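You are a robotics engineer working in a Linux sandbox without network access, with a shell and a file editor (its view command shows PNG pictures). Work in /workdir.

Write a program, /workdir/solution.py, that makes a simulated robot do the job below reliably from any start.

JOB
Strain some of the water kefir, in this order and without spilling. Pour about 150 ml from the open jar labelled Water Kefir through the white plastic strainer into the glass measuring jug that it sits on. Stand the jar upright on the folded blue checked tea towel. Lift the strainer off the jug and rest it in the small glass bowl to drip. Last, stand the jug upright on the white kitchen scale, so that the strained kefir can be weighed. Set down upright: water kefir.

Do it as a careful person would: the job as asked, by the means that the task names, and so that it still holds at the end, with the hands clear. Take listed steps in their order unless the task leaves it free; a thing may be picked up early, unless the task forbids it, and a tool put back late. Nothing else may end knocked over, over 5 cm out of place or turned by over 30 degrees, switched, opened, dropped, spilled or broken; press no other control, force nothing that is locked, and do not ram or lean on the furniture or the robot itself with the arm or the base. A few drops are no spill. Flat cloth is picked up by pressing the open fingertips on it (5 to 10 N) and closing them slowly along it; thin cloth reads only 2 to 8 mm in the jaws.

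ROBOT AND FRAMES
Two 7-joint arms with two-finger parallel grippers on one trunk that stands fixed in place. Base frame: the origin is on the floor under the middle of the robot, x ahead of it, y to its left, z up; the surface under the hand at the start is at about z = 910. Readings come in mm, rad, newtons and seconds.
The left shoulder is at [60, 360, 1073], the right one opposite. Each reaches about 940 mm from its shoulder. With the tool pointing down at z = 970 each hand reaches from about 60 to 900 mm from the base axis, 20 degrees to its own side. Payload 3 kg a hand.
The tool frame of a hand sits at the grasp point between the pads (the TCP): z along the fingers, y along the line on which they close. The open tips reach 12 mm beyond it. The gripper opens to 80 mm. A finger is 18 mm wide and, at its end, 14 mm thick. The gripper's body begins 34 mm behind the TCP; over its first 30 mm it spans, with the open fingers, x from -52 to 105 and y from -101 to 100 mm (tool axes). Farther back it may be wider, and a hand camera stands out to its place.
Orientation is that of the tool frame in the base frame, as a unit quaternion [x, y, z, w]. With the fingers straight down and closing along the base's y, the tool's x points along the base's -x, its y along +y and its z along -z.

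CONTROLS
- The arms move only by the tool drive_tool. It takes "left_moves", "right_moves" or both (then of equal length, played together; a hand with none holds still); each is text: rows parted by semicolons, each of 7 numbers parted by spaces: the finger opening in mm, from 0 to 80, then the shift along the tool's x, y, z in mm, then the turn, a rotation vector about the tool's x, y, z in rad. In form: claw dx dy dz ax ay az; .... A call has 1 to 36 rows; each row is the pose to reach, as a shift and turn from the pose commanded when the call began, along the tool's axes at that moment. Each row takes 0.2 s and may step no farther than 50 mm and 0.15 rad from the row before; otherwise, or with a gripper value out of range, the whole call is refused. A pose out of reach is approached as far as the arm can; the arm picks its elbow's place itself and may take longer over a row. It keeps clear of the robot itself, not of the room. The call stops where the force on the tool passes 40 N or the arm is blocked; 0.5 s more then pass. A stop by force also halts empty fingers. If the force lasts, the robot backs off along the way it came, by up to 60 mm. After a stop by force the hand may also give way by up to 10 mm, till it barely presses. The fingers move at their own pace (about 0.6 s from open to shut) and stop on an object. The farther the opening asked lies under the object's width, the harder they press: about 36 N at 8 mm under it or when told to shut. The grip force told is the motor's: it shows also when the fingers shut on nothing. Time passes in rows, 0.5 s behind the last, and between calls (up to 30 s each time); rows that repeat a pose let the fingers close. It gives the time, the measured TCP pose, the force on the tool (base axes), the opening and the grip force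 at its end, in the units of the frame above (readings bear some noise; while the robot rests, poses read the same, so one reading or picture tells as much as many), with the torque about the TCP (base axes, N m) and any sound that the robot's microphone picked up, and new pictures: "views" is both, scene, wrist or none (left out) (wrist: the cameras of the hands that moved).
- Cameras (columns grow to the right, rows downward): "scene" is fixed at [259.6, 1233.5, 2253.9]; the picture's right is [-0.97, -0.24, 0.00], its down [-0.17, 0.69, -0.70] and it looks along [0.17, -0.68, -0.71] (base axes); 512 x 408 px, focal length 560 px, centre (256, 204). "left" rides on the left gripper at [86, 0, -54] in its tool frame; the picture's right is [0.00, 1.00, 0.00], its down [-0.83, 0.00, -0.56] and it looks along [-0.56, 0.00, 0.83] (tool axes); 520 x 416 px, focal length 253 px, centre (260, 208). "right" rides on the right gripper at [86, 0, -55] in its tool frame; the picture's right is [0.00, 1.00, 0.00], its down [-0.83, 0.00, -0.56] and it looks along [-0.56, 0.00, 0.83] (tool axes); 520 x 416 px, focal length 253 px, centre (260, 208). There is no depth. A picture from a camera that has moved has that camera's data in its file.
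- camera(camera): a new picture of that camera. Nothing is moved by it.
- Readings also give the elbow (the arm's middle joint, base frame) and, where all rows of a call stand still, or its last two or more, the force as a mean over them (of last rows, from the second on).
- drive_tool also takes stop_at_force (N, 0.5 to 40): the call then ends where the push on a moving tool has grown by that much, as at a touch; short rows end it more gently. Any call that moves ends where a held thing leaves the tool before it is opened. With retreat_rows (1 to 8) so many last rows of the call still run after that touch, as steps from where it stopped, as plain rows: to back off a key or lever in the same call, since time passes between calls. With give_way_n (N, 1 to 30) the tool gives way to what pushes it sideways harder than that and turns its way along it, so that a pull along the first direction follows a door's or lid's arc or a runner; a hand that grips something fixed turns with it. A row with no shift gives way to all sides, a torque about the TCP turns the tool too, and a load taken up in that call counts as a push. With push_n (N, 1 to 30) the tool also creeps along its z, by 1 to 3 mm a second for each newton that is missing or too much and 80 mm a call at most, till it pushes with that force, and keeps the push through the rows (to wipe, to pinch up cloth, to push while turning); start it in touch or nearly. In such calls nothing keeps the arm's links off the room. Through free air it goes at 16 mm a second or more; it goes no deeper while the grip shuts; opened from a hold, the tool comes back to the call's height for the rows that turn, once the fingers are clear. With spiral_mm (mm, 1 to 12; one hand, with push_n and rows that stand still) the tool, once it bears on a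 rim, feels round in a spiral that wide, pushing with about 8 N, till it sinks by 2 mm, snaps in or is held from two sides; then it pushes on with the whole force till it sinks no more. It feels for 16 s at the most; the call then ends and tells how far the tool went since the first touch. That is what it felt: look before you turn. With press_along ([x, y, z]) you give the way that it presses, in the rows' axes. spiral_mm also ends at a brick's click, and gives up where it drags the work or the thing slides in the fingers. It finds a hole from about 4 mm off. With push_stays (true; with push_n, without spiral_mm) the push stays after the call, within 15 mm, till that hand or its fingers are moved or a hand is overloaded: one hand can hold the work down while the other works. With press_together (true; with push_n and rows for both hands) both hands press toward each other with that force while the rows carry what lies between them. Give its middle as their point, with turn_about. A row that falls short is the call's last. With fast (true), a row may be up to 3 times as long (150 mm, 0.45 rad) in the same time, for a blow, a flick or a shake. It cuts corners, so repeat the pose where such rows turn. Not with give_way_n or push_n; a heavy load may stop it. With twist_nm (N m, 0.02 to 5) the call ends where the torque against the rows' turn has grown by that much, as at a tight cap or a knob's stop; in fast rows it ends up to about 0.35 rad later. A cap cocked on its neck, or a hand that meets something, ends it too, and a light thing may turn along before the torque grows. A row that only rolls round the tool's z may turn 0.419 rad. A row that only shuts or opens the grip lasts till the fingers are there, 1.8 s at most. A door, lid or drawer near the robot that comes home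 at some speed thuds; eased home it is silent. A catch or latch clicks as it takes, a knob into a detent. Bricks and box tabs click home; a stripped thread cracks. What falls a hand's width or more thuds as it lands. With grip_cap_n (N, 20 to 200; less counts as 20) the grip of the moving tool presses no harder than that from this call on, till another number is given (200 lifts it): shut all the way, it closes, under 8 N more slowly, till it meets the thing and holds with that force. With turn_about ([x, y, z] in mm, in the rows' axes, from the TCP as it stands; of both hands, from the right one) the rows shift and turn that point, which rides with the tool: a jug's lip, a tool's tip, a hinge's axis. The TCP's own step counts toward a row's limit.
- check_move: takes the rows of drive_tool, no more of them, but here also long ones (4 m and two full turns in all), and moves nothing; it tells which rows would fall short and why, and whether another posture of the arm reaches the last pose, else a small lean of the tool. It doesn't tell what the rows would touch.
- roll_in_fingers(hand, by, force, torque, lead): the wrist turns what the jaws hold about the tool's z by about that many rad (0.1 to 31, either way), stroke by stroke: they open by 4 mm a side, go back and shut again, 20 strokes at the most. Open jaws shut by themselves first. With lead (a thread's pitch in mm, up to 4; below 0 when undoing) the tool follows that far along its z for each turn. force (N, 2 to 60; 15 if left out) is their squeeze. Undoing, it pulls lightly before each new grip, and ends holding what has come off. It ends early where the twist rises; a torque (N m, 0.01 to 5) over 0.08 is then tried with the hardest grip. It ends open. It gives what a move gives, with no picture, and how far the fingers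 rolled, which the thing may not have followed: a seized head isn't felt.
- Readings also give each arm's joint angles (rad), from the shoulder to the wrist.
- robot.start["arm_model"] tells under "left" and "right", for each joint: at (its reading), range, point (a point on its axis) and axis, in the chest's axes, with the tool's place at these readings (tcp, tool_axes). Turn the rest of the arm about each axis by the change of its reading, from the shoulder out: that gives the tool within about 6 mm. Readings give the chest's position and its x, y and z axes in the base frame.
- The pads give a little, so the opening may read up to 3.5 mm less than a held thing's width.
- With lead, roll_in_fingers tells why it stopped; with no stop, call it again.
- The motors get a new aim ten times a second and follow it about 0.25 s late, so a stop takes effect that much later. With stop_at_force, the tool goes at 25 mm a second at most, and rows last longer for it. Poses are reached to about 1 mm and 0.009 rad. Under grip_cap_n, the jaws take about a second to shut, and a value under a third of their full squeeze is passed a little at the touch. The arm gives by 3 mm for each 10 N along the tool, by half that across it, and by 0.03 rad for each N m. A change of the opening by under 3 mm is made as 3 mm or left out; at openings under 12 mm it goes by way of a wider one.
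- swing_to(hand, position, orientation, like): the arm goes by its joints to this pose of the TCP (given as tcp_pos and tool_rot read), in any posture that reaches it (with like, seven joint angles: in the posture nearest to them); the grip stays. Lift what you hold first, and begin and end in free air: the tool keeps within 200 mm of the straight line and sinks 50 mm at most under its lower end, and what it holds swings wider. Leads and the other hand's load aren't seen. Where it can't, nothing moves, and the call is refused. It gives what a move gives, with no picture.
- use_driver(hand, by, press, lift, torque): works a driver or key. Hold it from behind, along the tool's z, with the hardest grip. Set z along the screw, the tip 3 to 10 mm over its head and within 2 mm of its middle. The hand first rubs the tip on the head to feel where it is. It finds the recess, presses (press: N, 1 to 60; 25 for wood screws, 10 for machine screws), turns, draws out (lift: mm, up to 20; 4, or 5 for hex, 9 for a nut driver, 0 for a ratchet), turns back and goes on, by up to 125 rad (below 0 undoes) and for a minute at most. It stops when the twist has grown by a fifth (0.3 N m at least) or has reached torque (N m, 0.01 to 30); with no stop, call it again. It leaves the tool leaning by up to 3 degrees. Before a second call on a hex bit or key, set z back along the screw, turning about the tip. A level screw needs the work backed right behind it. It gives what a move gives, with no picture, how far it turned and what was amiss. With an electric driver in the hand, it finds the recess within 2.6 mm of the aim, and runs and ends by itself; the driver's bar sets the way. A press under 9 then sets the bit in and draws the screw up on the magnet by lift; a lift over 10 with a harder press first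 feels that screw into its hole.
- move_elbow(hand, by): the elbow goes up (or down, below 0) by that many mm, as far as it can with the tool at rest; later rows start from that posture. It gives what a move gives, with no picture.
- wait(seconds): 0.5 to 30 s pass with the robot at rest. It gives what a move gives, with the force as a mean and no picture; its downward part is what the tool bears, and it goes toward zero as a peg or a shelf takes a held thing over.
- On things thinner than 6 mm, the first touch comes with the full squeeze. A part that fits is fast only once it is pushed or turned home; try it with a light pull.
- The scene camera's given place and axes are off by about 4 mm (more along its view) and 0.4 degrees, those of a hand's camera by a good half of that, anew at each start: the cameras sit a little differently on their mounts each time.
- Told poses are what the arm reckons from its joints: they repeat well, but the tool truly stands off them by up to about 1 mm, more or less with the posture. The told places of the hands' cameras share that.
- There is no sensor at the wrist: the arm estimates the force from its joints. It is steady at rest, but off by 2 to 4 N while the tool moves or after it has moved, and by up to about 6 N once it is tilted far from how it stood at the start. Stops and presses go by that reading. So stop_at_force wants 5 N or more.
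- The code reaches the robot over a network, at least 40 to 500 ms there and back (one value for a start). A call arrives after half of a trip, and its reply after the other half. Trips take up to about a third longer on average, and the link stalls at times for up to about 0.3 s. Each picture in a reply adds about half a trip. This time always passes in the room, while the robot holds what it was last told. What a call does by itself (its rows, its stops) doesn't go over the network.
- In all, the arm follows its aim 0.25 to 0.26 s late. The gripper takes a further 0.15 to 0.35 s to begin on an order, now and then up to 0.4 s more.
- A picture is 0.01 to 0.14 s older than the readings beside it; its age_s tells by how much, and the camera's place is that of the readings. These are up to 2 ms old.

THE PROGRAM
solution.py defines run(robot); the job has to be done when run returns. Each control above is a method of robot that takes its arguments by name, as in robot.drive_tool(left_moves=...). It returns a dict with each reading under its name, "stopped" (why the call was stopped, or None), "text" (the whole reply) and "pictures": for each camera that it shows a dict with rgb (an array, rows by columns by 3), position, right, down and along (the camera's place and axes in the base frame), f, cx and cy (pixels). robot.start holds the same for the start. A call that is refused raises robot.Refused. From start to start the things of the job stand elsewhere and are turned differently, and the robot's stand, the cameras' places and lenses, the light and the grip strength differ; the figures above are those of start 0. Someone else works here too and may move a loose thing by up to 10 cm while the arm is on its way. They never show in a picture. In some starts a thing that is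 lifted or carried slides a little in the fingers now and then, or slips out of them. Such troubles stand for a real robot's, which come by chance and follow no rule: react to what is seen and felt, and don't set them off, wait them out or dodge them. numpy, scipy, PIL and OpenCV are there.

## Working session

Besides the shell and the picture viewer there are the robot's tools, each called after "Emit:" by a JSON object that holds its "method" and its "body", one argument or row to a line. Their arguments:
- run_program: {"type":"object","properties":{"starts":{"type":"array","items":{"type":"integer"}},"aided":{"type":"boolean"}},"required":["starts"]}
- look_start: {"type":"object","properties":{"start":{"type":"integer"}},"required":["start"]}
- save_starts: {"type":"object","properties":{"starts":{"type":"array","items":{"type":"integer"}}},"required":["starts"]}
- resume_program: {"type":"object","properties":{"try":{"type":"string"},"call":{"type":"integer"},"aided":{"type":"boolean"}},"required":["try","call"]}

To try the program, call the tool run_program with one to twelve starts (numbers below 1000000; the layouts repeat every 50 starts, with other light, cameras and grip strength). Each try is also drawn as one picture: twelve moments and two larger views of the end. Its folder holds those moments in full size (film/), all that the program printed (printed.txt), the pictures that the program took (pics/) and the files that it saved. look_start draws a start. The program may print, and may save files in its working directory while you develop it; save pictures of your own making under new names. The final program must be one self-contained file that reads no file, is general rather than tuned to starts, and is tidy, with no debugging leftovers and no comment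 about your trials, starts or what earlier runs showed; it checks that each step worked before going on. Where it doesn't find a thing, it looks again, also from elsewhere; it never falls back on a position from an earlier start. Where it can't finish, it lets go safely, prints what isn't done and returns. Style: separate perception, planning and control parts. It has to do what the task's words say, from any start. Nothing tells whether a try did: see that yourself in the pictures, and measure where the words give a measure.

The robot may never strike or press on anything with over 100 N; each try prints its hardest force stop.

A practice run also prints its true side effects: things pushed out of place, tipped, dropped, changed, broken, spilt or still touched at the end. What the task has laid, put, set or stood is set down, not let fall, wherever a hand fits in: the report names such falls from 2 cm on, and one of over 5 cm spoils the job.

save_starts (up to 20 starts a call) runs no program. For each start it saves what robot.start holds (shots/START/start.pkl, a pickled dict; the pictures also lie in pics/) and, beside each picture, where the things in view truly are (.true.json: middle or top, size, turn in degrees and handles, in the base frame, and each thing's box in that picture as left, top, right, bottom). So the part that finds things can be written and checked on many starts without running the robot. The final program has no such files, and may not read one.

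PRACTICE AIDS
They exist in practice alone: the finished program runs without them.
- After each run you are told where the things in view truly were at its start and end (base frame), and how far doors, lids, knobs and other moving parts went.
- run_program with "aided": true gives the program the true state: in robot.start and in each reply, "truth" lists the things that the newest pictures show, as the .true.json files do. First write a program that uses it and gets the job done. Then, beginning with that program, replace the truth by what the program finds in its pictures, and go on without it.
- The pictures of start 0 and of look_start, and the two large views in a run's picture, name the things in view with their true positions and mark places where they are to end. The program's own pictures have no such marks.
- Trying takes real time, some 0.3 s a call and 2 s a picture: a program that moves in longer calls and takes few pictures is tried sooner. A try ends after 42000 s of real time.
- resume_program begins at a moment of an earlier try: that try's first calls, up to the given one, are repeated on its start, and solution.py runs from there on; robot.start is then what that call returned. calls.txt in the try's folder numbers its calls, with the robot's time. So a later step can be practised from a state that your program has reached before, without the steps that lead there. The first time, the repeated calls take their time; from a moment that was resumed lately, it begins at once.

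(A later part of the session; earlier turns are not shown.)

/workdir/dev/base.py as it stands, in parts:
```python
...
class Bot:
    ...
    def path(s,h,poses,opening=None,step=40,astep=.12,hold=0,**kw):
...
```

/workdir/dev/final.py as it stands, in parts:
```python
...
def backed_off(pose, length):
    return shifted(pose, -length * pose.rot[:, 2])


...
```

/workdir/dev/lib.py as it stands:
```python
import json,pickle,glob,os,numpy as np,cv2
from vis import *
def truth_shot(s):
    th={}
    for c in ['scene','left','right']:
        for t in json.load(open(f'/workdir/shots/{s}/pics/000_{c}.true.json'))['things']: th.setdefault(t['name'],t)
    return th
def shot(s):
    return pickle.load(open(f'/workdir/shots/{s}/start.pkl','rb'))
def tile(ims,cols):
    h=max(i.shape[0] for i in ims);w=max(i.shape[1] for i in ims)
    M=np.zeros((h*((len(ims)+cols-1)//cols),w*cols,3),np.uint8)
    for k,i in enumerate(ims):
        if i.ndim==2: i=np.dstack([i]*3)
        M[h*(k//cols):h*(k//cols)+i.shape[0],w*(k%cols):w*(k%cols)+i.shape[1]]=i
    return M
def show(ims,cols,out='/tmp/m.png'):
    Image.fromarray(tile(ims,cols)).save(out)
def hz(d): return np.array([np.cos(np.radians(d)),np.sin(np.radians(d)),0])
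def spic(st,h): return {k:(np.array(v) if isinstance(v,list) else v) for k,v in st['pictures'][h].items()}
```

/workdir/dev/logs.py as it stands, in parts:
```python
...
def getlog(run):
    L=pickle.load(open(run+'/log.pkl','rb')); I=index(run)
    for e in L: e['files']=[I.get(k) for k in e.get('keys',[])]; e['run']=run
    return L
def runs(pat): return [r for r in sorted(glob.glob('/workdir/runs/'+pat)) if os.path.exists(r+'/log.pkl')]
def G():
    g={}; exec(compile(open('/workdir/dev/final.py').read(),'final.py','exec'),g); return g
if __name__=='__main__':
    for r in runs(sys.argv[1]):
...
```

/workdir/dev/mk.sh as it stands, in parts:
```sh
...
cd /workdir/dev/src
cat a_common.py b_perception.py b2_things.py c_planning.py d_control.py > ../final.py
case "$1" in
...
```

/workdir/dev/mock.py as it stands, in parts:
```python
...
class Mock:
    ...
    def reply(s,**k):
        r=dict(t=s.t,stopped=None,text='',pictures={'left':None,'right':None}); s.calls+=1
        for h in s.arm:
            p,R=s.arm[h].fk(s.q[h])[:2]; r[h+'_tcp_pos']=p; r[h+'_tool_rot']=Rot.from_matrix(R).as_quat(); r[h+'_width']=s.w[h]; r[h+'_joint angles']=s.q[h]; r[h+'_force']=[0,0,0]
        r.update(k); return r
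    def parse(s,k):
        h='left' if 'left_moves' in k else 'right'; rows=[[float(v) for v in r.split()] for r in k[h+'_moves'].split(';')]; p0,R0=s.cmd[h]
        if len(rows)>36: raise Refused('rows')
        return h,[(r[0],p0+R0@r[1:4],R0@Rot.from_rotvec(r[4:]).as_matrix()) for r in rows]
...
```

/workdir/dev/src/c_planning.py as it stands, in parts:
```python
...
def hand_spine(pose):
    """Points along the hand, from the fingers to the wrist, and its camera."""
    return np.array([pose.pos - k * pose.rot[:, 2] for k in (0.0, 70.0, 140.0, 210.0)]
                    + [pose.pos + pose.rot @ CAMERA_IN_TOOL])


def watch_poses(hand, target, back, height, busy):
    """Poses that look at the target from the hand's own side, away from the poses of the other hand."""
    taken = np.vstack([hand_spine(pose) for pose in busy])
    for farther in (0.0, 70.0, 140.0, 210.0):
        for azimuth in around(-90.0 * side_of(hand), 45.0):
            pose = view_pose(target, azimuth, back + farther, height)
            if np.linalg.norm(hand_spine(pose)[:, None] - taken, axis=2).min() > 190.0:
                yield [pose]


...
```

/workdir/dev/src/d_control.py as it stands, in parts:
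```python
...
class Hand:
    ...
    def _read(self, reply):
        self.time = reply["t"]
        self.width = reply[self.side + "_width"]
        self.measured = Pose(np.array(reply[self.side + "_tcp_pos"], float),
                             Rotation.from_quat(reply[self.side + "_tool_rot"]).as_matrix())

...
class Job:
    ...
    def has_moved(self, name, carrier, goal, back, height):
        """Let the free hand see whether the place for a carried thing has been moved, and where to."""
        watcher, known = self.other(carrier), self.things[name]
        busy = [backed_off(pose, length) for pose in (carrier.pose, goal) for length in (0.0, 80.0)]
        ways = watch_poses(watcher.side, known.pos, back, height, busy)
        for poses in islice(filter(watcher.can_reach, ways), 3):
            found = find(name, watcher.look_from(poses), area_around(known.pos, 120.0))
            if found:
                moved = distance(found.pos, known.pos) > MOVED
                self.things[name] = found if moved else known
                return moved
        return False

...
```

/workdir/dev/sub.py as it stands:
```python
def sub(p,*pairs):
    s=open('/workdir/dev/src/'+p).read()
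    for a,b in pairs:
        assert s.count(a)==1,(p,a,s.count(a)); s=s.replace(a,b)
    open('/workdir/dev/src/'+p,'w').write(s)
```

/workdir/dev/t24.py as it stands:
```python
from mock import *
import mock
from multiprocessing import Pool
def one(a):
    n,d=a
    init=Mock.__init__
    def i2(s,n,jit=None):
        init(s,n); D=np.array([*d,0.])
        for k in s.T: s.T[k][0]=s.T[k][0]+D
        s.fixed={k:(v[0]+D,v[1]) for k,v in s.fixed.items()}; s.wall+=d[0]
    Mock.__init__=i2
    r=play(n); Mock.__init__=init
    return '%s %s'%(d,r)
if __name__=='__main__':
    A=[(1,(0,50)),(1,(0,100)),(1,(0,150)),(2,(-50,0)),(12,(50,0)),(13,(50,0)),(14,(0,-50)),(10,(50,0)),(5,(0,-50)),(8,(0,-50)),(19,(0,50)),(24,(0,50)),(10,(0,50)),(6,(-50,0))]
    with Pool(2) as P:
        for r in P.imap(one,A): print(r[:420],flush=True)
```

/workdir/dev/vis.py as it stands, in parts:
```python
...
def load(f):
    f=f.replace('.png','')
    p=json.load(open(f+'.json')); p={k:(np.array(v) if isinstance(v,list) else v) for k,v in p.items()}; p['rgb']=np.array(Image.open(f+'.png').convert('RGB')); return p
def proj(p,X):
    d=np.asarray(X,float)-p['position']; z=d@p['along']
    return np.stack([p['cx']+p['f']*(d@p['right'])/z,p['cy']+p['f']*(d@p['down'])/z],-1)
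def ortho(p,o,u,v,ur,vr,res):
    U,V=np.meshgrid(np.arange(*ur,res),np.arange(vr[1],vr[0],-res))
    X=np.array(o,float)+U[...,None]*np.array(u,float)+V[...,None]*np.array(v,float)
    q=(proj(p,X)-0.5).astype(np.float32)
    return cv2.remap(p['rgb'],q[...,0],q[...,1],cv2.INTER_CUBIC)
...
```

```bash
cd /workdir/dev; export OMP_NUM_THREADS=1; python3 - <<'E'
from sub import sub
sub('d_control.py',
('''        busy = [backed_off(pose, length) for pose in (carrier.pose, goal) for length in (0.0, 80.0)]
        ways = watch_poses(watcher.side, known.pos, back, height, busy)
''','''        taken = np.vstack([arm_spine(pose, carrier.elbow) for pose in (carrier.pose, goal)])
        ways = watch_poses(watcher.side, known.pos, back, height, taken)
'''),
('''        self.width = reply[self.side + "_width"]
''','''        self.width = reply[self.side + "_width"]
        self.elbow = np.array(reply[self.side + "_elbow"], float)
'''))
sub('c_planning.py',
('''def watch_poses(hand, target, back, height, busy):
    """Poses that look at the target from the hand's own side, away from the poses of the other hand."""
    taken = np.vstack([hand_spine(pose) for pose in busy])
''','''def arm_spine(pose, elbow):
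    return np.vstack([hand_spine(pose), np.linspace(backed_off(pose, 240.0).pos, elbow, 6)])


def watch_poses(hand, target, back, height, taken):
    """Poses that look at the target from the hand's own side, away from the points that the other arm takes."""
'''))
E
./mk.sh final
sed -i "s/r\[h+'_force'\]=\[0,0,0\]/r[h+'_force']=[0,0,0]; r[h+'_elbow']=s.arm[h].fk(s.q[h])[2][3]/" mock.py
cat >> mock_stubs.py <<'E'
_wp=G['watch_poses']
def wp(hand,target,back,height,taken):
    ws=list(_wp(hand,target,back,height,taken))
    if not ws: G['print']('NOWATCH',back)
    else:
        c=ws[0][0].pos+ws[0][0].rot@G['CAMERA_IN_TOOL']; d=G['distance'](c,target)-back
        if d>10: G['print']('far%d+%d'%(back,d))
    return iter(ws)
G['watch_poses']=wp
E
python3 mock.py | sed "s/'pick [^']*', //g" | cut -c1-200; python3 t24.py | grep -E "arm-arm|NOWATCH" | cut -c1-30,150-300
```

```text
0 261s 151c ml143 YYY ['far290+70', 'JUG l 150 -1 [699   0]'] {}
1 370s 203c ml143 YYY ['JUG r 150 -1 [ 799 -100]'] {}
2 371s 203c ml143 YYY ['far290+140', 'JUG r 150 -1 [ 799 -100]'] {}
3 260s 151c ml143 YYY ['far290+70', 'JUG l 150 -1 [699   0]'] {}
4 262s 151c ml143 YYY ['jar h44 a-49', 'far290+70', 'JUG l 150 1 [699 -50]'] {}
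5 266s 151c ml143 YYY ['far290+70', 'JUG l 150 1 [649 -50]'] {}
6 261s 151c ml143 YYY ['far290+70', 'JUG l 150 1 [649   0]'] {}
7 264s 151c ml143 YYY ['far290+70', 'JUG l 150 -1 [699   0]'] {}
8 262s 151c ml143 YYY ['far290+70', 'JUG l 150 1 [649 -50]'] {}
9 268s 151c ml143 YYY ['far290+70', 'JUG l 150 1 [699 -50]'] {}
10 272s 153c ml143 YYY ['far290+70', 'JUG l 150 -1 [749  49]'] {}
11 265s 151c ml143 YYY ['JUG l 150 1 [ 699 -100]'] {}
12 257s 151c ml143 YYY ['far290+70', 'JUG l 150 1 [749 -50]'] {}
13 261s 151c ml143 YYY ['far290+70', 'JUG l 150 -1 [749   0]'] {}
14 266s 151c ml143 YYY ['far290+70', 'JUG l 150 1 [749 -50]'] {}
15 265s 151c ml143 YYY ['far290+70', 'JUG l 150 -1 [699   0]'] {}
16 261s 151c ml143 YYY ['far290+70', 'JUG l 150 1 [649   0]'] {}
17 263s 151c ml143 YYY ['far290+70', 'JUG l 150 -1 [749   0]'] {}
18 266s 151c ml143 YYY ['far290+70', 'JUG l 150 1 [749 -50]'] {}
19 267s 151c ml143 YYY ['far290+70', 'JUG l 150 -1 [699  49]'] {}
20 267s 151c ml143 YYY ['far290+70', 'JUG l 150 1 [649   0]'] {}
21 265s 151c ml143 YYY ['far290+70', 'JUG l 150 -1 [699   0]'] {}
22 261s 151c ml143 YYY ['far290+70', 'JUG l 150 1 [699 -50]'] {}
23 264s 151c ml143 YYY ['far290+70', 'JUG l 150 1 [749 -50]'] {}
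24 263s 151c ml143 YYY ['far290+70', 'JUG l 150 -1 [649  49]'] {}
25 261s 151c ml143 YYY ['far290+70', 'JUG l 150 -1 [699   0]'] {}
26 269s 151c ml143 YYY ['far290+70', 'JUG l 150 1 [649   0]'] {}
27 263s 151c ml143 YYY ['far290+70', 'JUG l 150 1 [ 699 -100]'] {}
28 257s 151c ml143 YYY ['far290+70', 'JUG l 150 -1 [649  49]'] {}
29 263s 151c ml143 YYY ['far290+70', 'JUG l 150 -1 [699   0]'] {}
```

```bash
cd /workdir/dev; export OMP_NUM_THREADS=1; python3 - <<'E'
from logs import *
for r in runs('019*')+runs('020*'):
    for e in getlog(r):
        if e['call']=='bowl' and e['by']=='watch': print(r[14:],int(np.hypot(*(load(e['files'][0])['position']-e['truth'][0])[:2])),e['res'] and round(e['res'][2],2),end='; ')
E
echo; cmp final.py ../solution.py && echo same; awk 'length>120' final.py | wc -l; python3 - <<'E'
import ast,re
src=open('/workdir/solution.py').read(); t=ast.parse(src)
names=set()
for n in ast.walk(t):
    if isinstance(n,(ast.FunctionDef,ast.ClassDef)): names.add(n.name)
    if isinstance(n,ast.Name) and isinstance(n.ctx,ast.Store): names.add(n.id)
    if isinstance(n,ast.alias): names.add(n.asname or n.name)
    if isinstance(n,ast.Attribute) and isinstance(n.ctx,ast.Store): names.add(n.attr)
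print([n for n in names if len(re.findall(r'\b%s\b'%n,src))<2]); print(len(src.splitlines()))
E
sed -n '/^def carry_path/,/^# ---- The jar/p' final.py
```

```text
019_start13 359 0.41; 019_start16 357 0.42; 019_start23 363 0.38; 019_start27 359 0.35; 019_start4 356 0.45; 019_start6 359 0.41; 020_start1 501 None; 020_start1 498 None; 020_start1 495 None; 020_start14 359 0.4; 020_start16 357 0.44; 020_start28 361 0.47; 020_start8 360 0.38; 
same
0
['run']
1316
def carry_path(start, end, feet, obstacles, floor):
    """Poses that take a glass to over its place. It could slip out, so it goes round things rather than over them."""
    parts = np.linspace(0.0, 1.0, 26)
    straight = [between(start, end, part) for part in parts]
    leftwards = heading(azimuth_of(end.pos - start.pos) + 90)
    centres, radii, tops = map(np.array, zip(*obstacles))

    def ground(pose):
        gaps = [np.linalg.norm((centres - pose.pos - pose.rot @ foot)[:, :2], axis=1) - radii - radius
                for foot, radius in feet]
        return tops[np.min(gaps, axis=0) < 20.0].max(initial=floor)

    def arc(aside):
        way = [shifted(pose, aside * np.sin(np.pi * part) * leftwards) for pose, part in zip(straight, parts)]
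        grounds = [ground(pose) for pose in way]
        heights = [max(z - distance(pose.pos, there.pos) for there, z in zip(way, grounds)) for pose in way]
        return [Pose(at_height(pose.pos, z + HOVER - (start.rot @ feet[0][0])[2]), pose.rot)
                for pose, z in zip(way, heights)]

    def cost(way):
        near_edge = min(pose.pos[0] for pose in way) < min(start.pos[0], end.pos[0], WORK_AREA[0] + 120.0) - 1.0
        detour = max(distance(pose.pos, direct.pos) for pose, direct in zip(way, straight))
        return near_edge, np.mean([pose.pos[2] for pose in way]) + 0.03 * detour

    return min(map(arc, around(0.0, 175.0, 25.0)), key=cost)


# ---- The jar ----------------------------------------------------------------------------
```

Emit:
{"method": "run_program", "body": {
  "starts": [30,31,32,33,34,35],
  "aided": false
}}

```text
start 30: the program ran to its end; ended at 404 s after 353 calls; force stops 0; side effects: none; picture: runs/021_start30/film.png
truly, at the start (base frame, mm): water kefir jar middle [434.0, 84.0, 994.0], turned 46.0 degrees; glass measuring jug middle [708.0, 64.0, 958.0], turned 60.0 degrees; folded tea towel middle [340.0, -129.0, 918.0], turned -155.0 degrees; white plastic strainer middle [741.0, 15.0, 996.0], turned -40.0 degrees; small glass bowl middle [579.0, 525.0, 939.0], turned 156.0 degrees; kitchen scale pan top [370.0, 328.0, 928.0], turned 0.0 degrees; kitchen scale middle [370.0, 310.0, 919.0], turned 0.0 degrees
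truly, at the end (base frame, mm): water kefir jar middle [343.0, -131.0, 1011.0], turned 53.0 degrees; glass measuring jug middle [378.0, 345.0, 976.0], turned 62.0 degrees; folded tea towel middle [340.0, -129.0, 918.0], turned -154.0 degrees; white plastic strainer middle [530.0, 517.0, 958.0], turned -170.0 degrees; small glass bowl middle [579.0, 525.0, 939.0], turned 156.0 degrees; kitchen scale pan top [370.0, 328.0, 928.0], turned 0.0 degrees; wooden spoon middle [320.0, -650.0, 918.0], turned -90.0 degrees; kitchen scale middle [370.0, 310.0, 919.0], turned 0.0 degrees; dial middle [560.0, 690.0, 958.0], turned to 0.0 degrees (shut 0.0, open 355.0)
truly, parts that move: kitchen scale tare button slides from 0 (shut) to 2 (open) mm: -0 at the start, -0 to -0 on the way, -0 at the end; dial turns from 0 (shut) to 355 (open) degrees: 0 at the start, 0 to 0 on the way, 0 at the end; kettle lid turns from 0 (shut) to 82 (open) degrees: -0 at the start, -0 to -0 on the way, -0 at the end; kettle switch turns from 0 (shut) to 14 (open) degrees: 0 at the start, 0 to 0 on the way, 0 at the end
Setback: the jar isn't where it was
Setback: the jar isn't where it was
Setback: the jar isn't where it was
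Setback: the jar isn't where it was
Setback: the jar isn't where it was
The jug holds about 148 ml. Done.

start 31: the program ran to its end; ended at 270 s after 222 calls; force stops 0; side effects: none; picture: runs/021_start31/film.png
truly, at the start (base frame, mm): water kefir jar middle [510.0, 108.0, 994.0], turned 73.0 degrees; glass measuring jug middle [708.0, 64.0, 958.0], turned 60.0 degrees; folded tea towel middle [339.0, -140.0, 918.0], turned -160.0 degrees; white plastic strainer middle [741.0, 15.0, 996.0], turned -40.0 degrees; small glass bowl middle [561.0, 522.0, 939.0], turned -81.0 degrees; kitchen scale pan top [370.0, 328.0, 928.0], turned 0.0 degrees; dial middle [560.0, 690.0, 958.0], turned to 0.0 degrees (shut 0.0, open 355.0); kitchen scale middle [370.0, 310.0, 919.0], turned 0.0 degrees; kitchen timer middle [560.0, 690.0, 927.0], turned -80.0 degrees; kitchen scale tare button middle [425.0, 224.0, 929.0], slid to -0.0 (shut 0.0, open 2.0); kettle lid middle [771.0, 755.0, 1125.0], turned to -0.0 degrees (shut 0.0, open 82.0); kettle switch middle [673.0, 703.0, 948.0], turned to 0.0 degrees (shut 0.0, open 14.0)
truly, at the end (base frame, mm): water kefir jar middle [337.0, -145.0, 1011.0], turned 73.0 degrees; glass measuring jug middle [374.0, 342.0, 976.0], turned 57.0 degrees; folded tea towel middle [339.0, -140.0, 918.0], turned -160.0 degrees; white plastic strainer middle [510.0, 512.0, 958.0], turned -171.0 degrees; small glass bowl middle [561.0, 522.0, 939.0], turned -81.0 degrees; kitchen scale pan top [370.0, 328.0, 928.0], turned 0.0 degrees; wooden spoon middle [320.0, -650.0, 918.0], turned -90.0 degrees; kitchen scale middle [370.0, 310.0, 919.0], turned 0.0 degrees; dial middle [560.0, 690.0, 958.0],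 turned to 0.0 degrees (shut 0.0, open 355.0)
truly, parts that move: dial turns from 0 (shut) to 355 (open) degrees: 0 at the start, 0 to 0 on the way, 0 at the end; kitchen scale tare button slides from 0 (shut) to 2 (open) mm: -0 at the start, -0 to -0 on the way, -0 at the end; kettle lid turns from 0 (shut) to 82 (open) degrees: -0 at the start, -0 to -0 on the way, -0 at the end; kettle switch turns from 0 (shut) to 14 (open) degrees: 0 at the start, 0 to 0 on the way, 0 at the end
The jug holds about 151 ml. Done.

start 32: the program ran to its end; ended at 299 s after 220 calls; force stops 0; side effects: none; picture: runs/021_start32/film.png
truly, at the start (base frame, mm): water kefir jar middle [320.0, -35.0, 994.0], turned 170.0 degrees; glass measuring jug middle [708.0, -36.0, 958.0], turned 60.0 degrees; folded tea towel middle [408.0, -300.0, 918.0], turned -169.0 degrees; white plastic strainer middle [741.0, -85.0, 996.0], turned -40.0 degrees; small glass bowl middle [691.0, 221.0, 939.0], turned 35.0 degrees; kitchen scale pan top [370.0, 228.0, 928.0], turned 0.0 degrees; cotton string middle [692.0, -225.0, 911.0]; muslin jar cover middle [630.0, -390.0, 910.0], its own corners [[535.0, -328.0, 910.0], [568.0, -485.0, 910.0], [725.0, -452.0, 910.0], [692.0, -295.0, 910.0]], 100% lying open; kitchen scale tare button middle [425.0, 124.0, 929.0], slid to -0.0 (shut 0.0, open 2.0); white jar lid middle [890.0, 310.0, 1073.0], turned -82.0 degrees
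truly, at the end (base frame, mm): water kefir jar middle [411.0, -306.0, 1011.0], turned 171.0 degrees; glass measuring jug middle [373.0, 246.0, 976.0], turned 63.0 degrees; folded tea towel middle [407.0, -300.0, 918.0], turned -169.0 degrees; white plastic strainer middle [650.0, 187.0, 964.0], turned -140.0 degrees; small glass bowl middle [691.0, 221.0, 939.0], turned 35.0 degrees; kitchen scale pan top [370.0, 228.0, 928.0], turned 0.0 degrees
truly, parts that move: kitchen scale tare button slides from 0 (shut) to 2 (open) mm: -0 at the start, -0 to -0 on the way, -0 at the end; kettle lid turns from 0 (shut) to 82 (open) degrees: -0 at the start, -0 to -0 on the way, -0 at the end; dial turns from 0 (shut) to 355 (open) degrees: 0 at the start, 0 to 0 on the way, 0 at the end
The jug holds about 148 ml. Done.

start 33: the program ran to its end; ended at 321 s after 253 calls; force stops 0; side effects: none; picture: runs/021_start33/film.png
truly, at the start (base frame, mm): water kefir jar middle [308.0, -146.0, 994.0], turned 68.0 degrees; glass measuring jug middle [708.0, -36.0, 958.0], turned 60.0 degrees; folded tea towel middle [410.0, -327.0, 918.0], turned -113.0 degrees; white plastic strainer middle [741.0, -85.0, 996.0], turned -40.0 degrees; small glass bowl middle [700.0, 334.0, 939.0], turned 5.0 degrees; kitchen scale pan top [370.0, 228.0, 928.0], turned 0.0 degrees; white jar lid middle [890.0, 310.0, 1073.0], turned -82.0 degrees; cotton string middle [692.0, -224.0, 911.0]; muslin jar cover middle [630.0, -390.0, 910.0], its own corners [[535.0, -328.0, 910.0], [568.0, -485.0, 910.0], [725.0, -452.0, 910.0], [692.0, -295.0, 910.0]], 100% lying open; kitchen scale middle [370.0, 210.0, 919.0], turned 0.0 degrees
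truly, at the end (base frame, mm): water kefir jar middle [412.0, -331.0, 1011.0], turned 79.0 degrees; glass measuring jug middle [373.0, 243.0, 976.0], turned 59.0 degrees; folded tea towel middle [410.0, -327.0, 918.0], turned -114.0 degrees; white plastic strainer middle [661.0, 289.0, 964.0], turned -130.0 degrees; small glass bowl middle [700.0, 334.0, 939.0], turned 5.0 degrees; kitchen scale pan top [370.0, 228.0, 928.0], turned 0.0 degrees; dial middle [560.0, 590.0, 958.0], turned to 0.0 degrees (shut 0.0, open 355.0); kitchen timer middle [560.0, 590.0, 927.0], turned -80.0 degrees
truly, parts that move: kitchen scale tare button slides from 0 (shut) to 2 (open) mm: -0 at the start, -0 to -0 on the way, -0 at the end; kettle lid turns from 0 (shut) to 82 (open) degrees: -0 at the start, -0 to -0 on the way, -0 at the end; dial turns from 0 (shut) to 355 (open) degrees: 0 at the start, 0 to 0 on the way, 0 at the end; kettle switch turns from 0 (shut) to 14 (open) degrees: 0 at the start, 0 to 0 on the way, 0 at the end
Setback: the jar slipped out of the fingers
The jug holds about 146 ml. Done.

start 34: the program ran to its end; ended at 283 s after 213 calls; force stops 0; side effects: none; picture: runs/021_start34/film.png
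truly, at the start (base frame, mm): water kefir jar middle [414.0, -79.0, 994.0], turned -122.0 degrees; glass measuring jug middle [708.0, -36.0, 958.0], turned 60.0 degrees; folded tea towel middle [415.0, -390.0, 918.0], turned -43.0 degrees; white plastic strainer middle [741.0, -85.0, 996.0], turned -40.0 degrees; small glass bowl middle [660.0, 273.0, 939.0], turned -59.0 degrees; kitchen scale pan top [370.0, 228.0, 928.0], turned 0.0 degrees; kitchen scale tare button middle [425.0, 124.0, 929.0], slid to -0.0 (shut 0.0, open 2.0); kitchen scale middle [370.0, 210.0, 919.0], turned 0.0 degrees; cotton string middle [692.0, -224.0, 911.0]; muslin jar cover middle [630.0, -390.0, 910.0], its own corners [[535.0, -328.0, 910.0], [568.0, -485.0, 910.0], [725.0, -452.0, 910.0], [692.0, -295.0, 910.0]], 100% lying open
truly, at the end (base frame, mm): water kefir jar middle [417.0, -386.0, 1011.0], turned -122.0 degrees; glass measuring jug middle [374.0, 241.0, 976.0], turned 57.0 degrees; folded tea towel middle [415.0, -390.0, 918.0], turned -43.0 degrees; white plastic strainer middle [628.0, 233.0, 958.0], turned -130.0 degrees; small glass bowl middle [660.0, 273.0, 939.0], turned -59.0 degrees; kitchen scale pan top [370.0, 228.0, 928.0], turned 0.0 degrees; dial middle [560.0, 590.0, 958.0], turned to 0.0 degrees (shut 0.0, open 355.0); kitchen timer middle [560.0, 590.0, 927.0], turned -80.0 degrees
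truly, parts that move: kitchen scale tare button slides from 0 (shut) to 2 (open) mm: -0 at the start, -0 to -0 on the way, -0 at the end; kettle lid turns from 0 (shut) to 82 (open) degrees: -0 at the start, -0 to -0 on the way, -0 at the end; dial turns from 0 (shut) to 355 (open) degrees: 0 at the start, 0 to 0 on the way, 0 at the end; kettle switch turns from 0 (shut) to 14 (open) degrees: 0 at the start, 0 to 0 on the way, 0 at the end
The jug holds about 157 ml. Done.

start 35: the program ran to its end; ended at 410 s after 399 calls; force stops 0; side effects: none; picture: runs/021_start35/film.png
truly, at the start (base frame, mm): water kefir jar middle [462.0, 32.0, 994.0], turned -136.0 degrees; glass measuring jug middle [758.0, 14.0, 958.0], turned 60.0 degrees; folded tea towel middle [376.0, -315.0, 918.0], turned 7.0 degrees; white plastic strainer middle [791.0, -35.0, 996.0], turned -40.0 degrees; small glass bowl middle [668.0, 417.0, 939.0], turned -75.0 degrees; kitchen scale pan top [420.0, 278.0, 928.0], turned 0.0 degrees; kitchen scale tare button middle [475.0, 174.0, 929.0], slid to -0.0 (shut 0.0, open 2.0); kitchen scale middle [420.0, 260.0, 919.0], turned 0.0 degrees
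truly, at the end (base frame, mm): water kefir jar middle [376.0, -317.0, 1011.0], turned -130.0 degrees; glass measuring jug middle [422.0, 293.0, 976.0], turned 57.0 degrees; folded tea towel middle [376.0, -315.0, 918.0], turned 7.0 degrees; white plastic strainer middle [639.0, 366.0, 964.0], turned -120.0 degrees; small glass bowl middle [668.0, 417.0, 939.0], turned -75.0 degrees; kitchen scale pan top [420.0, 278.0, 928.0], turned 0.0 degrees; wooden spoon middle [370.0, -700.0, 918.0], turned -90.0 degrees
truly, parts that move: kitchen scale tare button slides from 0 (shut) to 2 (open) mm: -0 at the start, -0 to -0 on the way, -0 at the end; kettle lid turns from 0 (shut) to 82 (open) degrees: -0 at the start, -0 to -0 on the way, -0 at the end; kettle switch turns from 0 (shut) to 14 (open) degrees: 0 at the start, 0 to 0 on the way, 0 at the end; dial turns from 0 (shut) to 355 (open) degrees: 0 at the start, 0 to 0 on the way, 0 at the end
Setback: the jar slipped out of the fingers
Setback: the jar isn't where it was
Setback: the jar isn't where it was
Setback: the jar isn't where it was
Setback: the jar isn't where it was
The jug holds about 141 ml. Done.
```

```bash
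cd /workdir/dev; export OMP_NUM_THREADS=1; cat > disp2.py <<'E'
import sys
from lib import *
ims=[]
for a in sys.argv[1:]:
    r,x,y=a.split(','); fs=sorted(glob.glob('/workdir/runs/%s/pics/*.png'%r.replace('_','_start')))[-2:]
    row=[ortho(load(f),np.array([float(x),float(y)-85,928]),hz(0),hz(90),(-45,45),(-22,22),0.6) for f in fs]
    im=np.vstack(row).copy(); cv2.putText(im,r,(2,10),0,.4,(255,0,255)); ims.append(im)
show(ims,min(6,len(ims)),'/tmp/d.png')
E
python3 disp2.py 021_30,370,310 021_31,370,310 021_32,370,210 021_33,370,210 021_34,370,210 021_35,420,260
cat > t27.py <<'E'
from logs import *
from lib import *
g=G(); ims=[]
for r,c in (('021_start30',(434,84)),('021_start35',(462,32))):
    for f in sorted(glob.glob('/workdir/runs/%s/pics/*right.png'%r))[:45]:
        p=load(f); d=p['position']-[*c,1078]
        if 140<d[2]<260 and 40<np.hypot(*d[:2])<200 and abs(p['along'][2])<.99:
            v=g['View'](p); j=g['find_jar']([v],g['area_around'](np.array([*c,0]),30),1078.)
            q=proj(p,[*c,1078])
            print(r,os.path.basename(f),d.round(),q.round(),(j.pos[:2]-c).round(1),round(j.score,2))
            if j.score<0.3 and len([1 for x in ims if x[0]==r])<3: ims.append((r,p['rgb']))
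show([x[1] for x in ims],3)
E
python3 t27.py
```

```text
021_start30 044_right.png [111. -95. 194.] [ 609. -217.] [23.6 38.5] 0.03
021_start30 054_right.png [ 21. -36. 209.] [309. 137.] [ 0.1 -0.9] 0.31
021_start30 075_right.png [108. -99. 196.] [ 598. -201.] [22.4 39.1] 0.06
021_start30 085_right.png [ 18. -41. 210.] [310. 143.] [-0.1 -0.4] 0.34
021_start30 106_right.png [107. -98. 197.] [ 593. -201.] [28.3 44.3] 0.03
021_start30 116_right.png [ 17. -40. 211.] [308. 142.] [-0.2 -0.5] 0.31
021_start30 137_right.png [106. -98. 194.] [ 597. -198.] [22.2 41.5] 0.04
021_start30 147_right.png [ 16. -40. 208.] [307. 144.] [-0.2 -0.5] 0.29
021_start30 167_right.png [105. -97. 196.] [ 583. -192.] [24.2 42.7] 0.04
021_start30 177_right.png [ 14. -39. 211.] [305. 144.] [-0.  -0.5] 0.27
021_start30 196_right.png [108. -98. 195.] [ 599. -205.] [23.  39.4] 0.05
021_start30 206_right.png [ 18. -40. 211.] [308. 142.] [-0.1 -0.6] 0.3
021_start30 327_right.png [ 56.  95. 173.] [   6. 1982.] [-36.3 -36.3] 0.0
021_start30 377_right.png [ -55. -104.  251.] [200.  56.] [ -7.4 -28.4] -0.01
021_start35 044_right.png [121. -80. 197.] [ 667. -402.] [-36.3 -36.3] 0.0
021_start35 055_right.png [ 11. -39. 212.] [305. 141.] [ 3.2 -1.9] 0.68
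021_start35 088_right.png [124. -80. 194.] [ 680. -422.] [-36.3 -36.3] 0.0
021_start35 104_right.png [ 53. -66. 237.] [382. -16.] [-10.1 -27.8] 0.06
021_start35 113_right.png [ 36. -57. 209.] [351.  77.] [-25.3 -34.7] 0.0
021_start35 133_right.png [126. -81. 196.] [ 688. -436.] [-36.3 -36.3] 0.0
021_start35 146_right.png [ 38. -57. 210.] [353.  73.] [-26.  -35.4] 0.01
021_start35 166_right.png [125. -81. 192.] [ 693. -433.] [-36.3 -36.3] 0.0
021_start35 179_right.png [ 38. -56. 208.] [352.  75.] [-25.9 -34.8] 0.01
021_start35 198_right.png [124. -79. 193.] [ 676. -420.] [-36.3 -36.3] 0.0
021_start35 211_right.png [ 37. -54. 208.] [348.  76.] [-25.1 -33.5] 0.0
021_start35 231_right.png [126. -81. 196.] [ 685. -438.] [-36.3 -36.3] 0.0
021_start35 243_right.png [ 38. -56. 211.] [351.  72.] [-26.1 -34.8] 0.02
```

View /tmp/d.png

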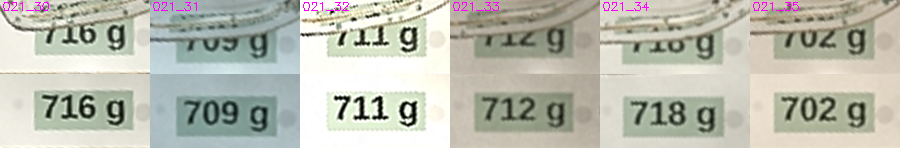

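View /tmp/m.png

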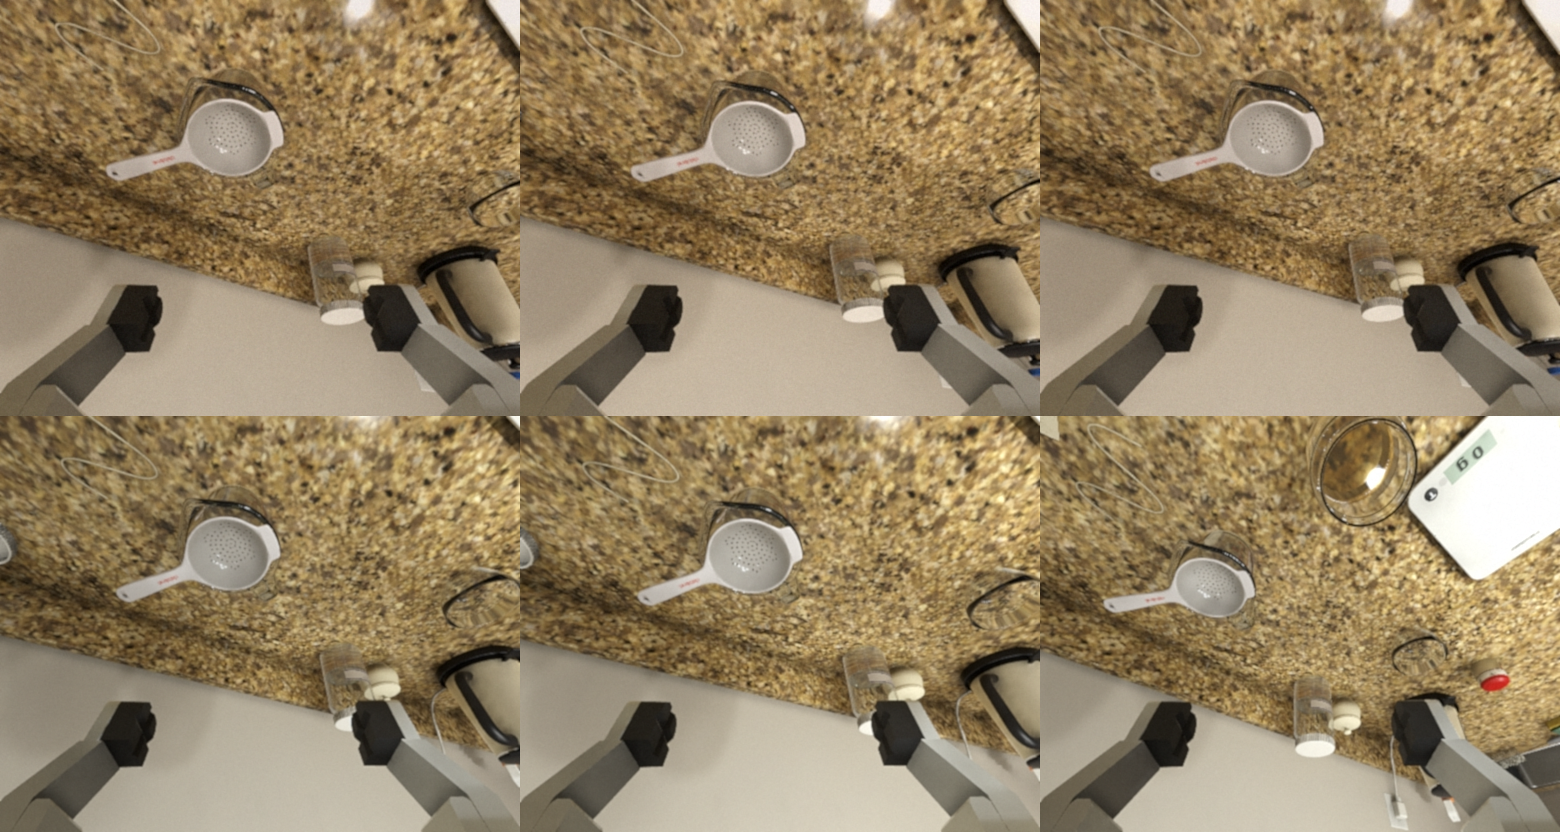

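```bash
cd /workdir/dev; export OMP_NUM_THREADS=1; cat > t27.py <<'E'
from logs import *
from lib import *
g=G(); ims=[]
for r in ('021_start30','021_start35'):
    fs=sorted(glob.glob('/workdir/runs/%s/pics/*right.png'%r))
    for i,f in enumerate(fs):
        p=load(f)
        if abs(p['position'][2]-1272)<12 and abs(p['along'][2]+.98)<.012 and i>2 and int(os.path.basename(f)[:3])<270:
            vs=[g['View'](load(x)) for x in fs[i-2:i]]
            c0=p['position']+p['along']*200
            c=g['find_jar'](vs,g['area_around'](c0,150),1078.)
            v=g['View'](p); j=g['find_jar']([v],g['area_around'](c.pos,30),1078.)
            print(r,os.path.basename(f),c.pos.round(),round(c.score,2),(p['position']-c.pos).round(),proj(p,c.pos).round(),(j.pos-c.pos).round(1),round(j.score,2))
            if len([1 for x in ims if x[0]==r])<2: ims.append((r,p['rgb'])); ims.append((r+'o',ortho(p,c.pos,hz(-90),hz(0),(-65,65),(-65,65),0.32)))
show([x[1] for x in ims],4)
E
python3 t27.py; grep -n camera ../runs/021_start30/calls.txt | sed -n 9,18p | cut -c1-120
```

```text
38:38 38.4 s camera
40:40 40.1 s camera
45:45 43.9 s camera
47:47 45.7 s camera
50:50 50.0 s camera
65:65 61.2 s camera
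67:67 62.9 s camera
72:72 66.7 s camera
74:74 68.5 s camera
77:77 72.8 s cameraTraceback (most recent call last):
  File "/workdir/dev/t27.py", line 15, in <module>
    show([x[1] for x in ims],4)
    ~~~~^^^^^^^^^^^^^^^^^^^^^^^
  File "/workdir/dev/lib.py", line 18, in show
    Image.fromarray(tile(ims,cols)).save(out)
                    ~~~~^^^^^^^^^^
  File "/workdir/dev/lib.py", line 11, in tile
    h=max(i.shape[0] for i in ims);w=max(i.shape[1] for i in ims)
ValueError: max() iterable argument is empty
```

View /tmp/m.png

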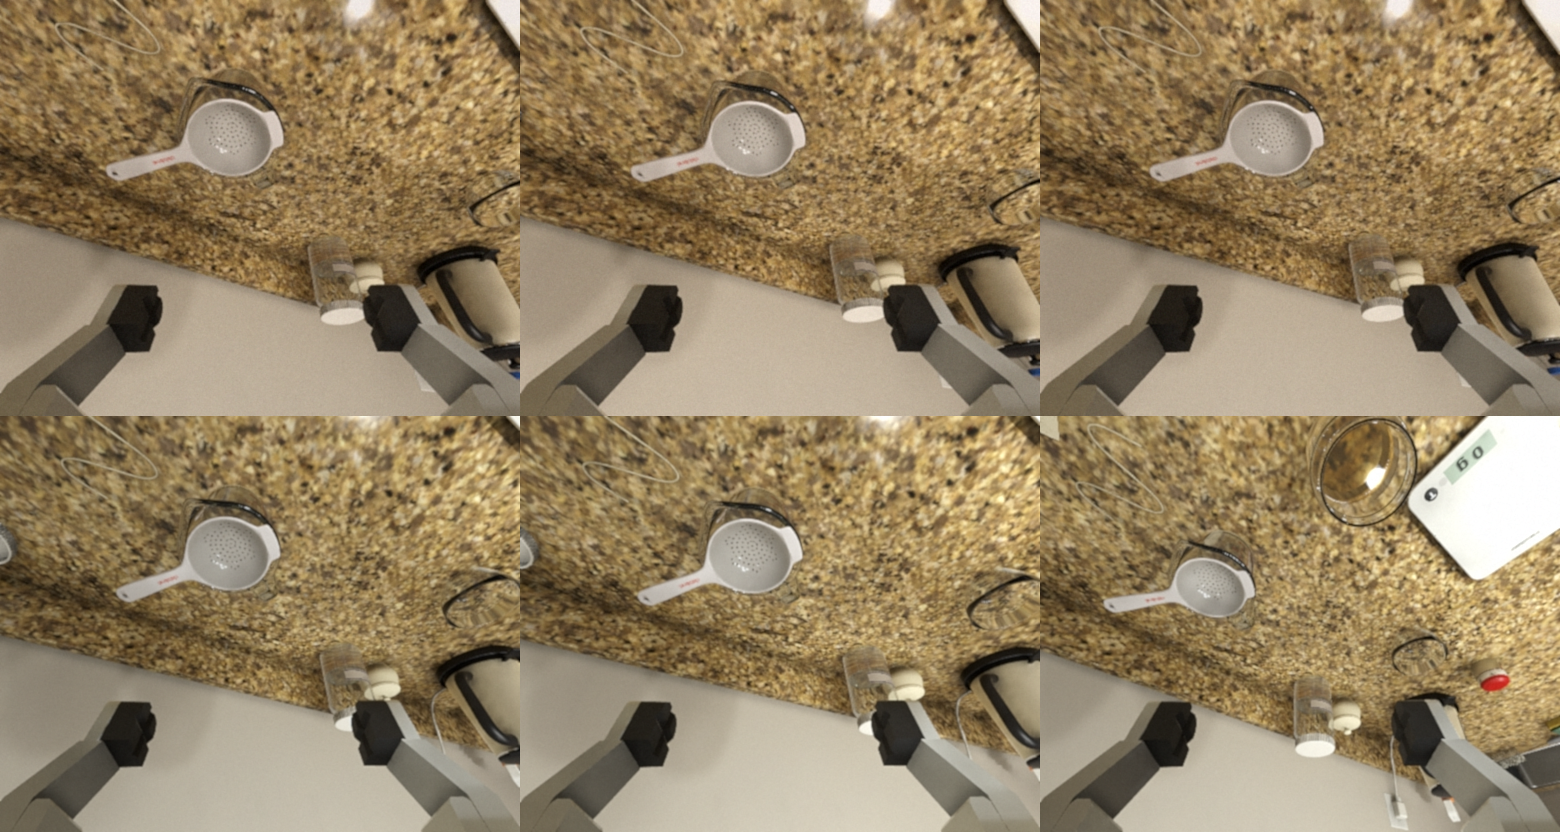

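```bash
cd /workdir/dev; export OMP_NUM_THREADS=1; python3 - <<'E'
s=open('t27.py').read()
s=s.replace("abs(p['position'][2]-1272)<12 and abs(p['along'][2]+.98)<.012","abs(p['position'][2]-1151)<10 and p['along'][2]>-.4").replace("c0=p['position']+p['along']*200","c0=p['position']+p['along']*150")
open('t27.py','w').write(s)
E
python3 t27.py
```

```text
021_start30 058_right.png [ 435.   83. 1078.] 0.23 [-155.  -26.   73.] [263. 145.] [2.  1.8 0. ] 0.14
021_start30 089_right.png [ 435.   83. 1078.] 0.29 [-153.  -27.   74.] [264. 141.] [1.4 1.8 0. ] 0.19
021_start30 120_right.png [ 435.   83. 1078.] 0.26 [-154.  -25.   75.] [262. 140.] [1.8 1.5 0. ] 0.19
021_start30 151_right.png [ 435.   83. 1078.] 0.23 [-155.  -27.   73.] [263. 145.] [2.4 1.8 0. ] 0.13
021_start30 180_right.png [ 435.   83. 1078.] 0.23 [-157.  -26.   74.] [260. 143.] [2.  1.5 0. ] 0.17
021_start30 210_right.png [ 435.   83. 1078.] 0.25 [-153.  -25.   75.] [262. 140.] [1.6 1.6 0. ] 0.22
021_start35 058_right.png [ 466.   30. 1078.] 0.62 [-156.  -25.   74.] [260. 141.] [ 0.5 -0.3  0. ] 0.21
021_start35 116_right.png [ 520.   41. 1078.] 0.63 [-156.  -24.   73.] [259. 145.] [0.8 0.  0. ] 0.18
021_start35 149_right.png [ 520.   41. 1078.] 0.65 [-154.  -24.   74.] [261. 141.] [0.9 0.2 0. ] 0.17
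021_start35 182_right.png [ 520.   41. 1078.] 0.65 [-155.  -25.   72.] [261. 146.] [ 1.1 -0.3  0. ] 0.18
021_start35 215_right.png [ 520.   41. 1078.] 0.67 [-157.  -23.   72.] [257. 146.] [ 1.  -0.5  0. ] 0.19
021_start35 247_right.png [ 520.   41. 1078.] 0.62 [-154.  -23.   75.] [258. 141.] [ 0.4 -0.   0. ] 0.22
```

View /tmp/m.png

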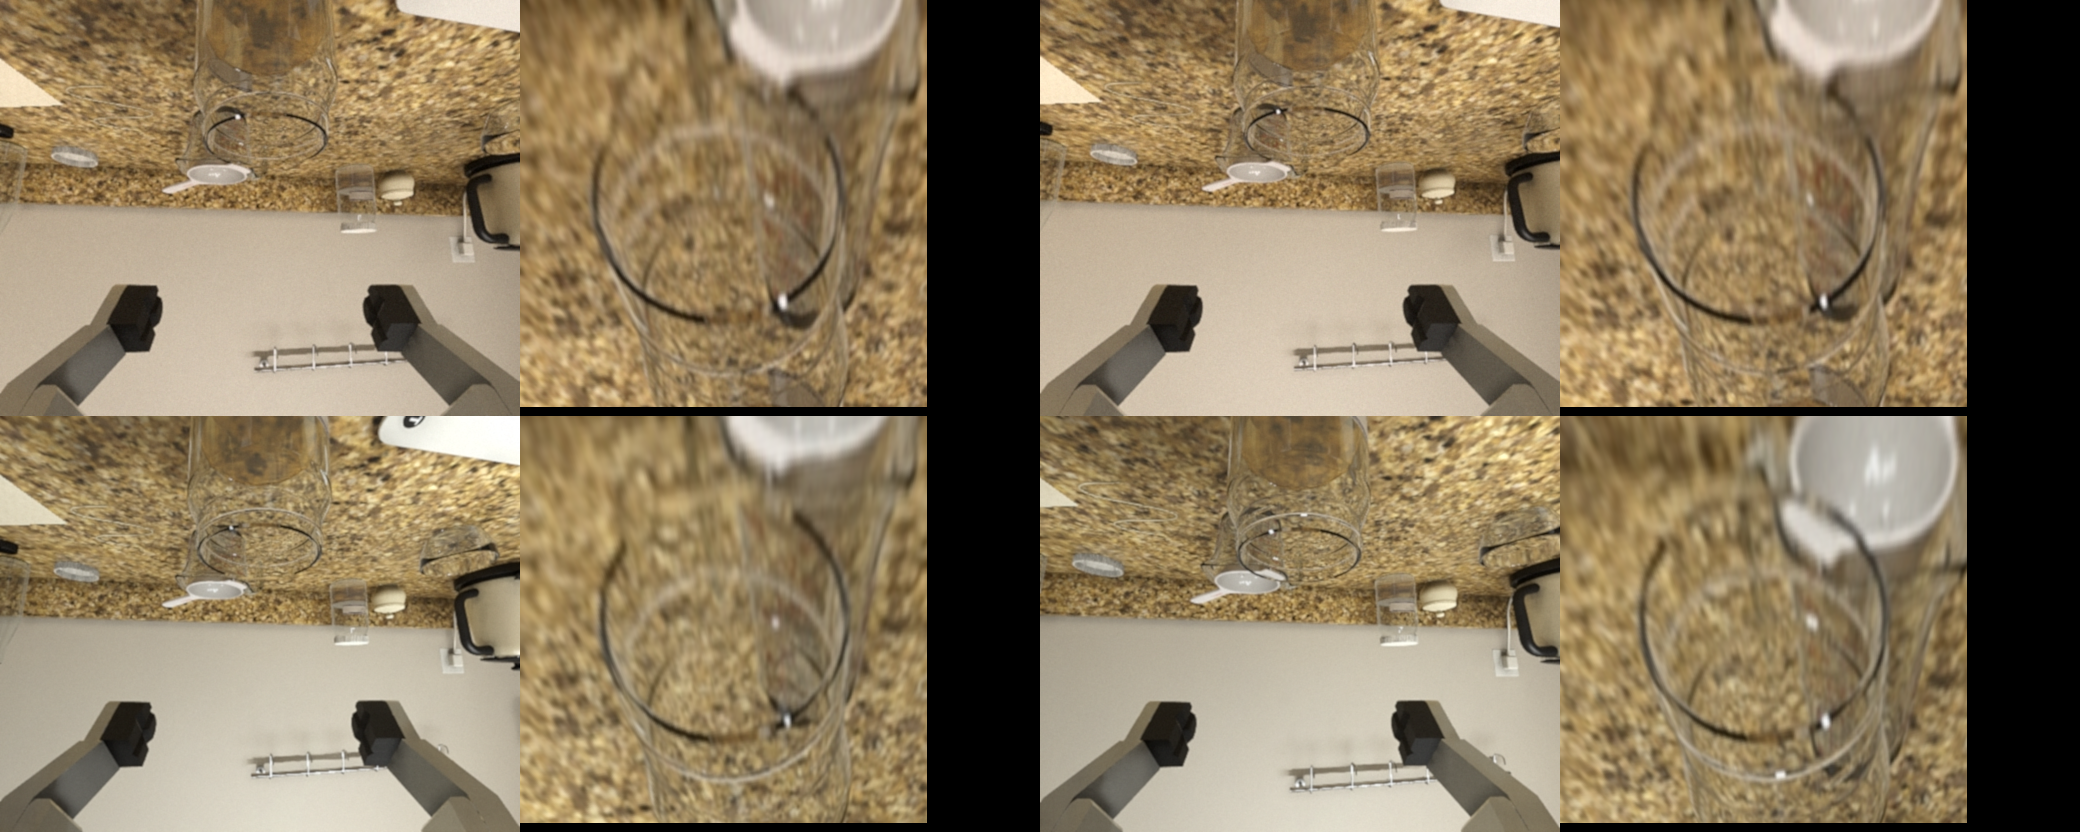

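```bash
cd /workdir/dev; export OMP_NUM_THREADS=1; cat > t28.py <<'E'
from logs import *
from lib import *
from multiprocessing import Pool
g=G()
JAR={'021_start30':(434,84),'021_start31':(510,108),'021_start32':(320,-35),'021_start33':(308,-146),'021_start34':(414,-79),'021_start35':(462,32)}
def cases():
    C=[]
    for r in runs('01[6-9]*')+runs('020*'):
        for e in getlog(r):
            if e['call']=='jar' and e['truth'] and all(e['files']):
                c=e['truth'][0]+[0,0,84]; c[2]=1078 if c[2]<1086 else 1095; a=e['area']
                if a[0]+20<c[0]<a[1]-20 and a[2]+20<c[1]<a[3]-20: C.append((r[14:],e['by'],e['files'],c))
    for r,c in JAR.items():
        c=np.array([*c,1078.]); fs=sorted(glob.glob('/workdir/runs/%s/pics/*.png'%r),key=os.path.basename)[3:]
        C.append((r,'survey',fs[:8],c)); n=0
        for i,f in enumerate(fs):
            p=load(f)
            if 'right' in f and abs(p['position'][2]-1151)<10 and p['along'][2]>-.4 and abs(np.hypot(*(p['position']-c)[:2])-157)<15 and i>9 and n<2:
                C.append((r,'locate',fs[i-2:i],c)); C.append((r,'confirm',[f],c)); n+=1
    fs=sorted(glob.glob('/workdir/runs/021_start35/pics/*right.png')); i=[k for k,f in enumerate(fs) if '149_' in f][0]
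    C.append(('021_start35','confirm',[fs[i]],np.array([520,41,1078.])))
    return C
if __name__=='__main__':
    C=cases(); pickle.dump(C,open('jarcases.pkl','wb')); print(len(C))
    ims=[]
    for r,by,fs,c in C:
        if by=='locate' and r>'021' and not any(x[0]==r for x in ims):
            for f in fs: im=ortho(load(f),c,hz(-90),hz(0),(-65,65),(-65,65),0.5); cv2.putText(im,r,(2,12),0,.45,(255,0,255)); ims.append((r,im))
    show([x[1] for x in ims],6)
E
python3 t28.py
```

```text
101
```

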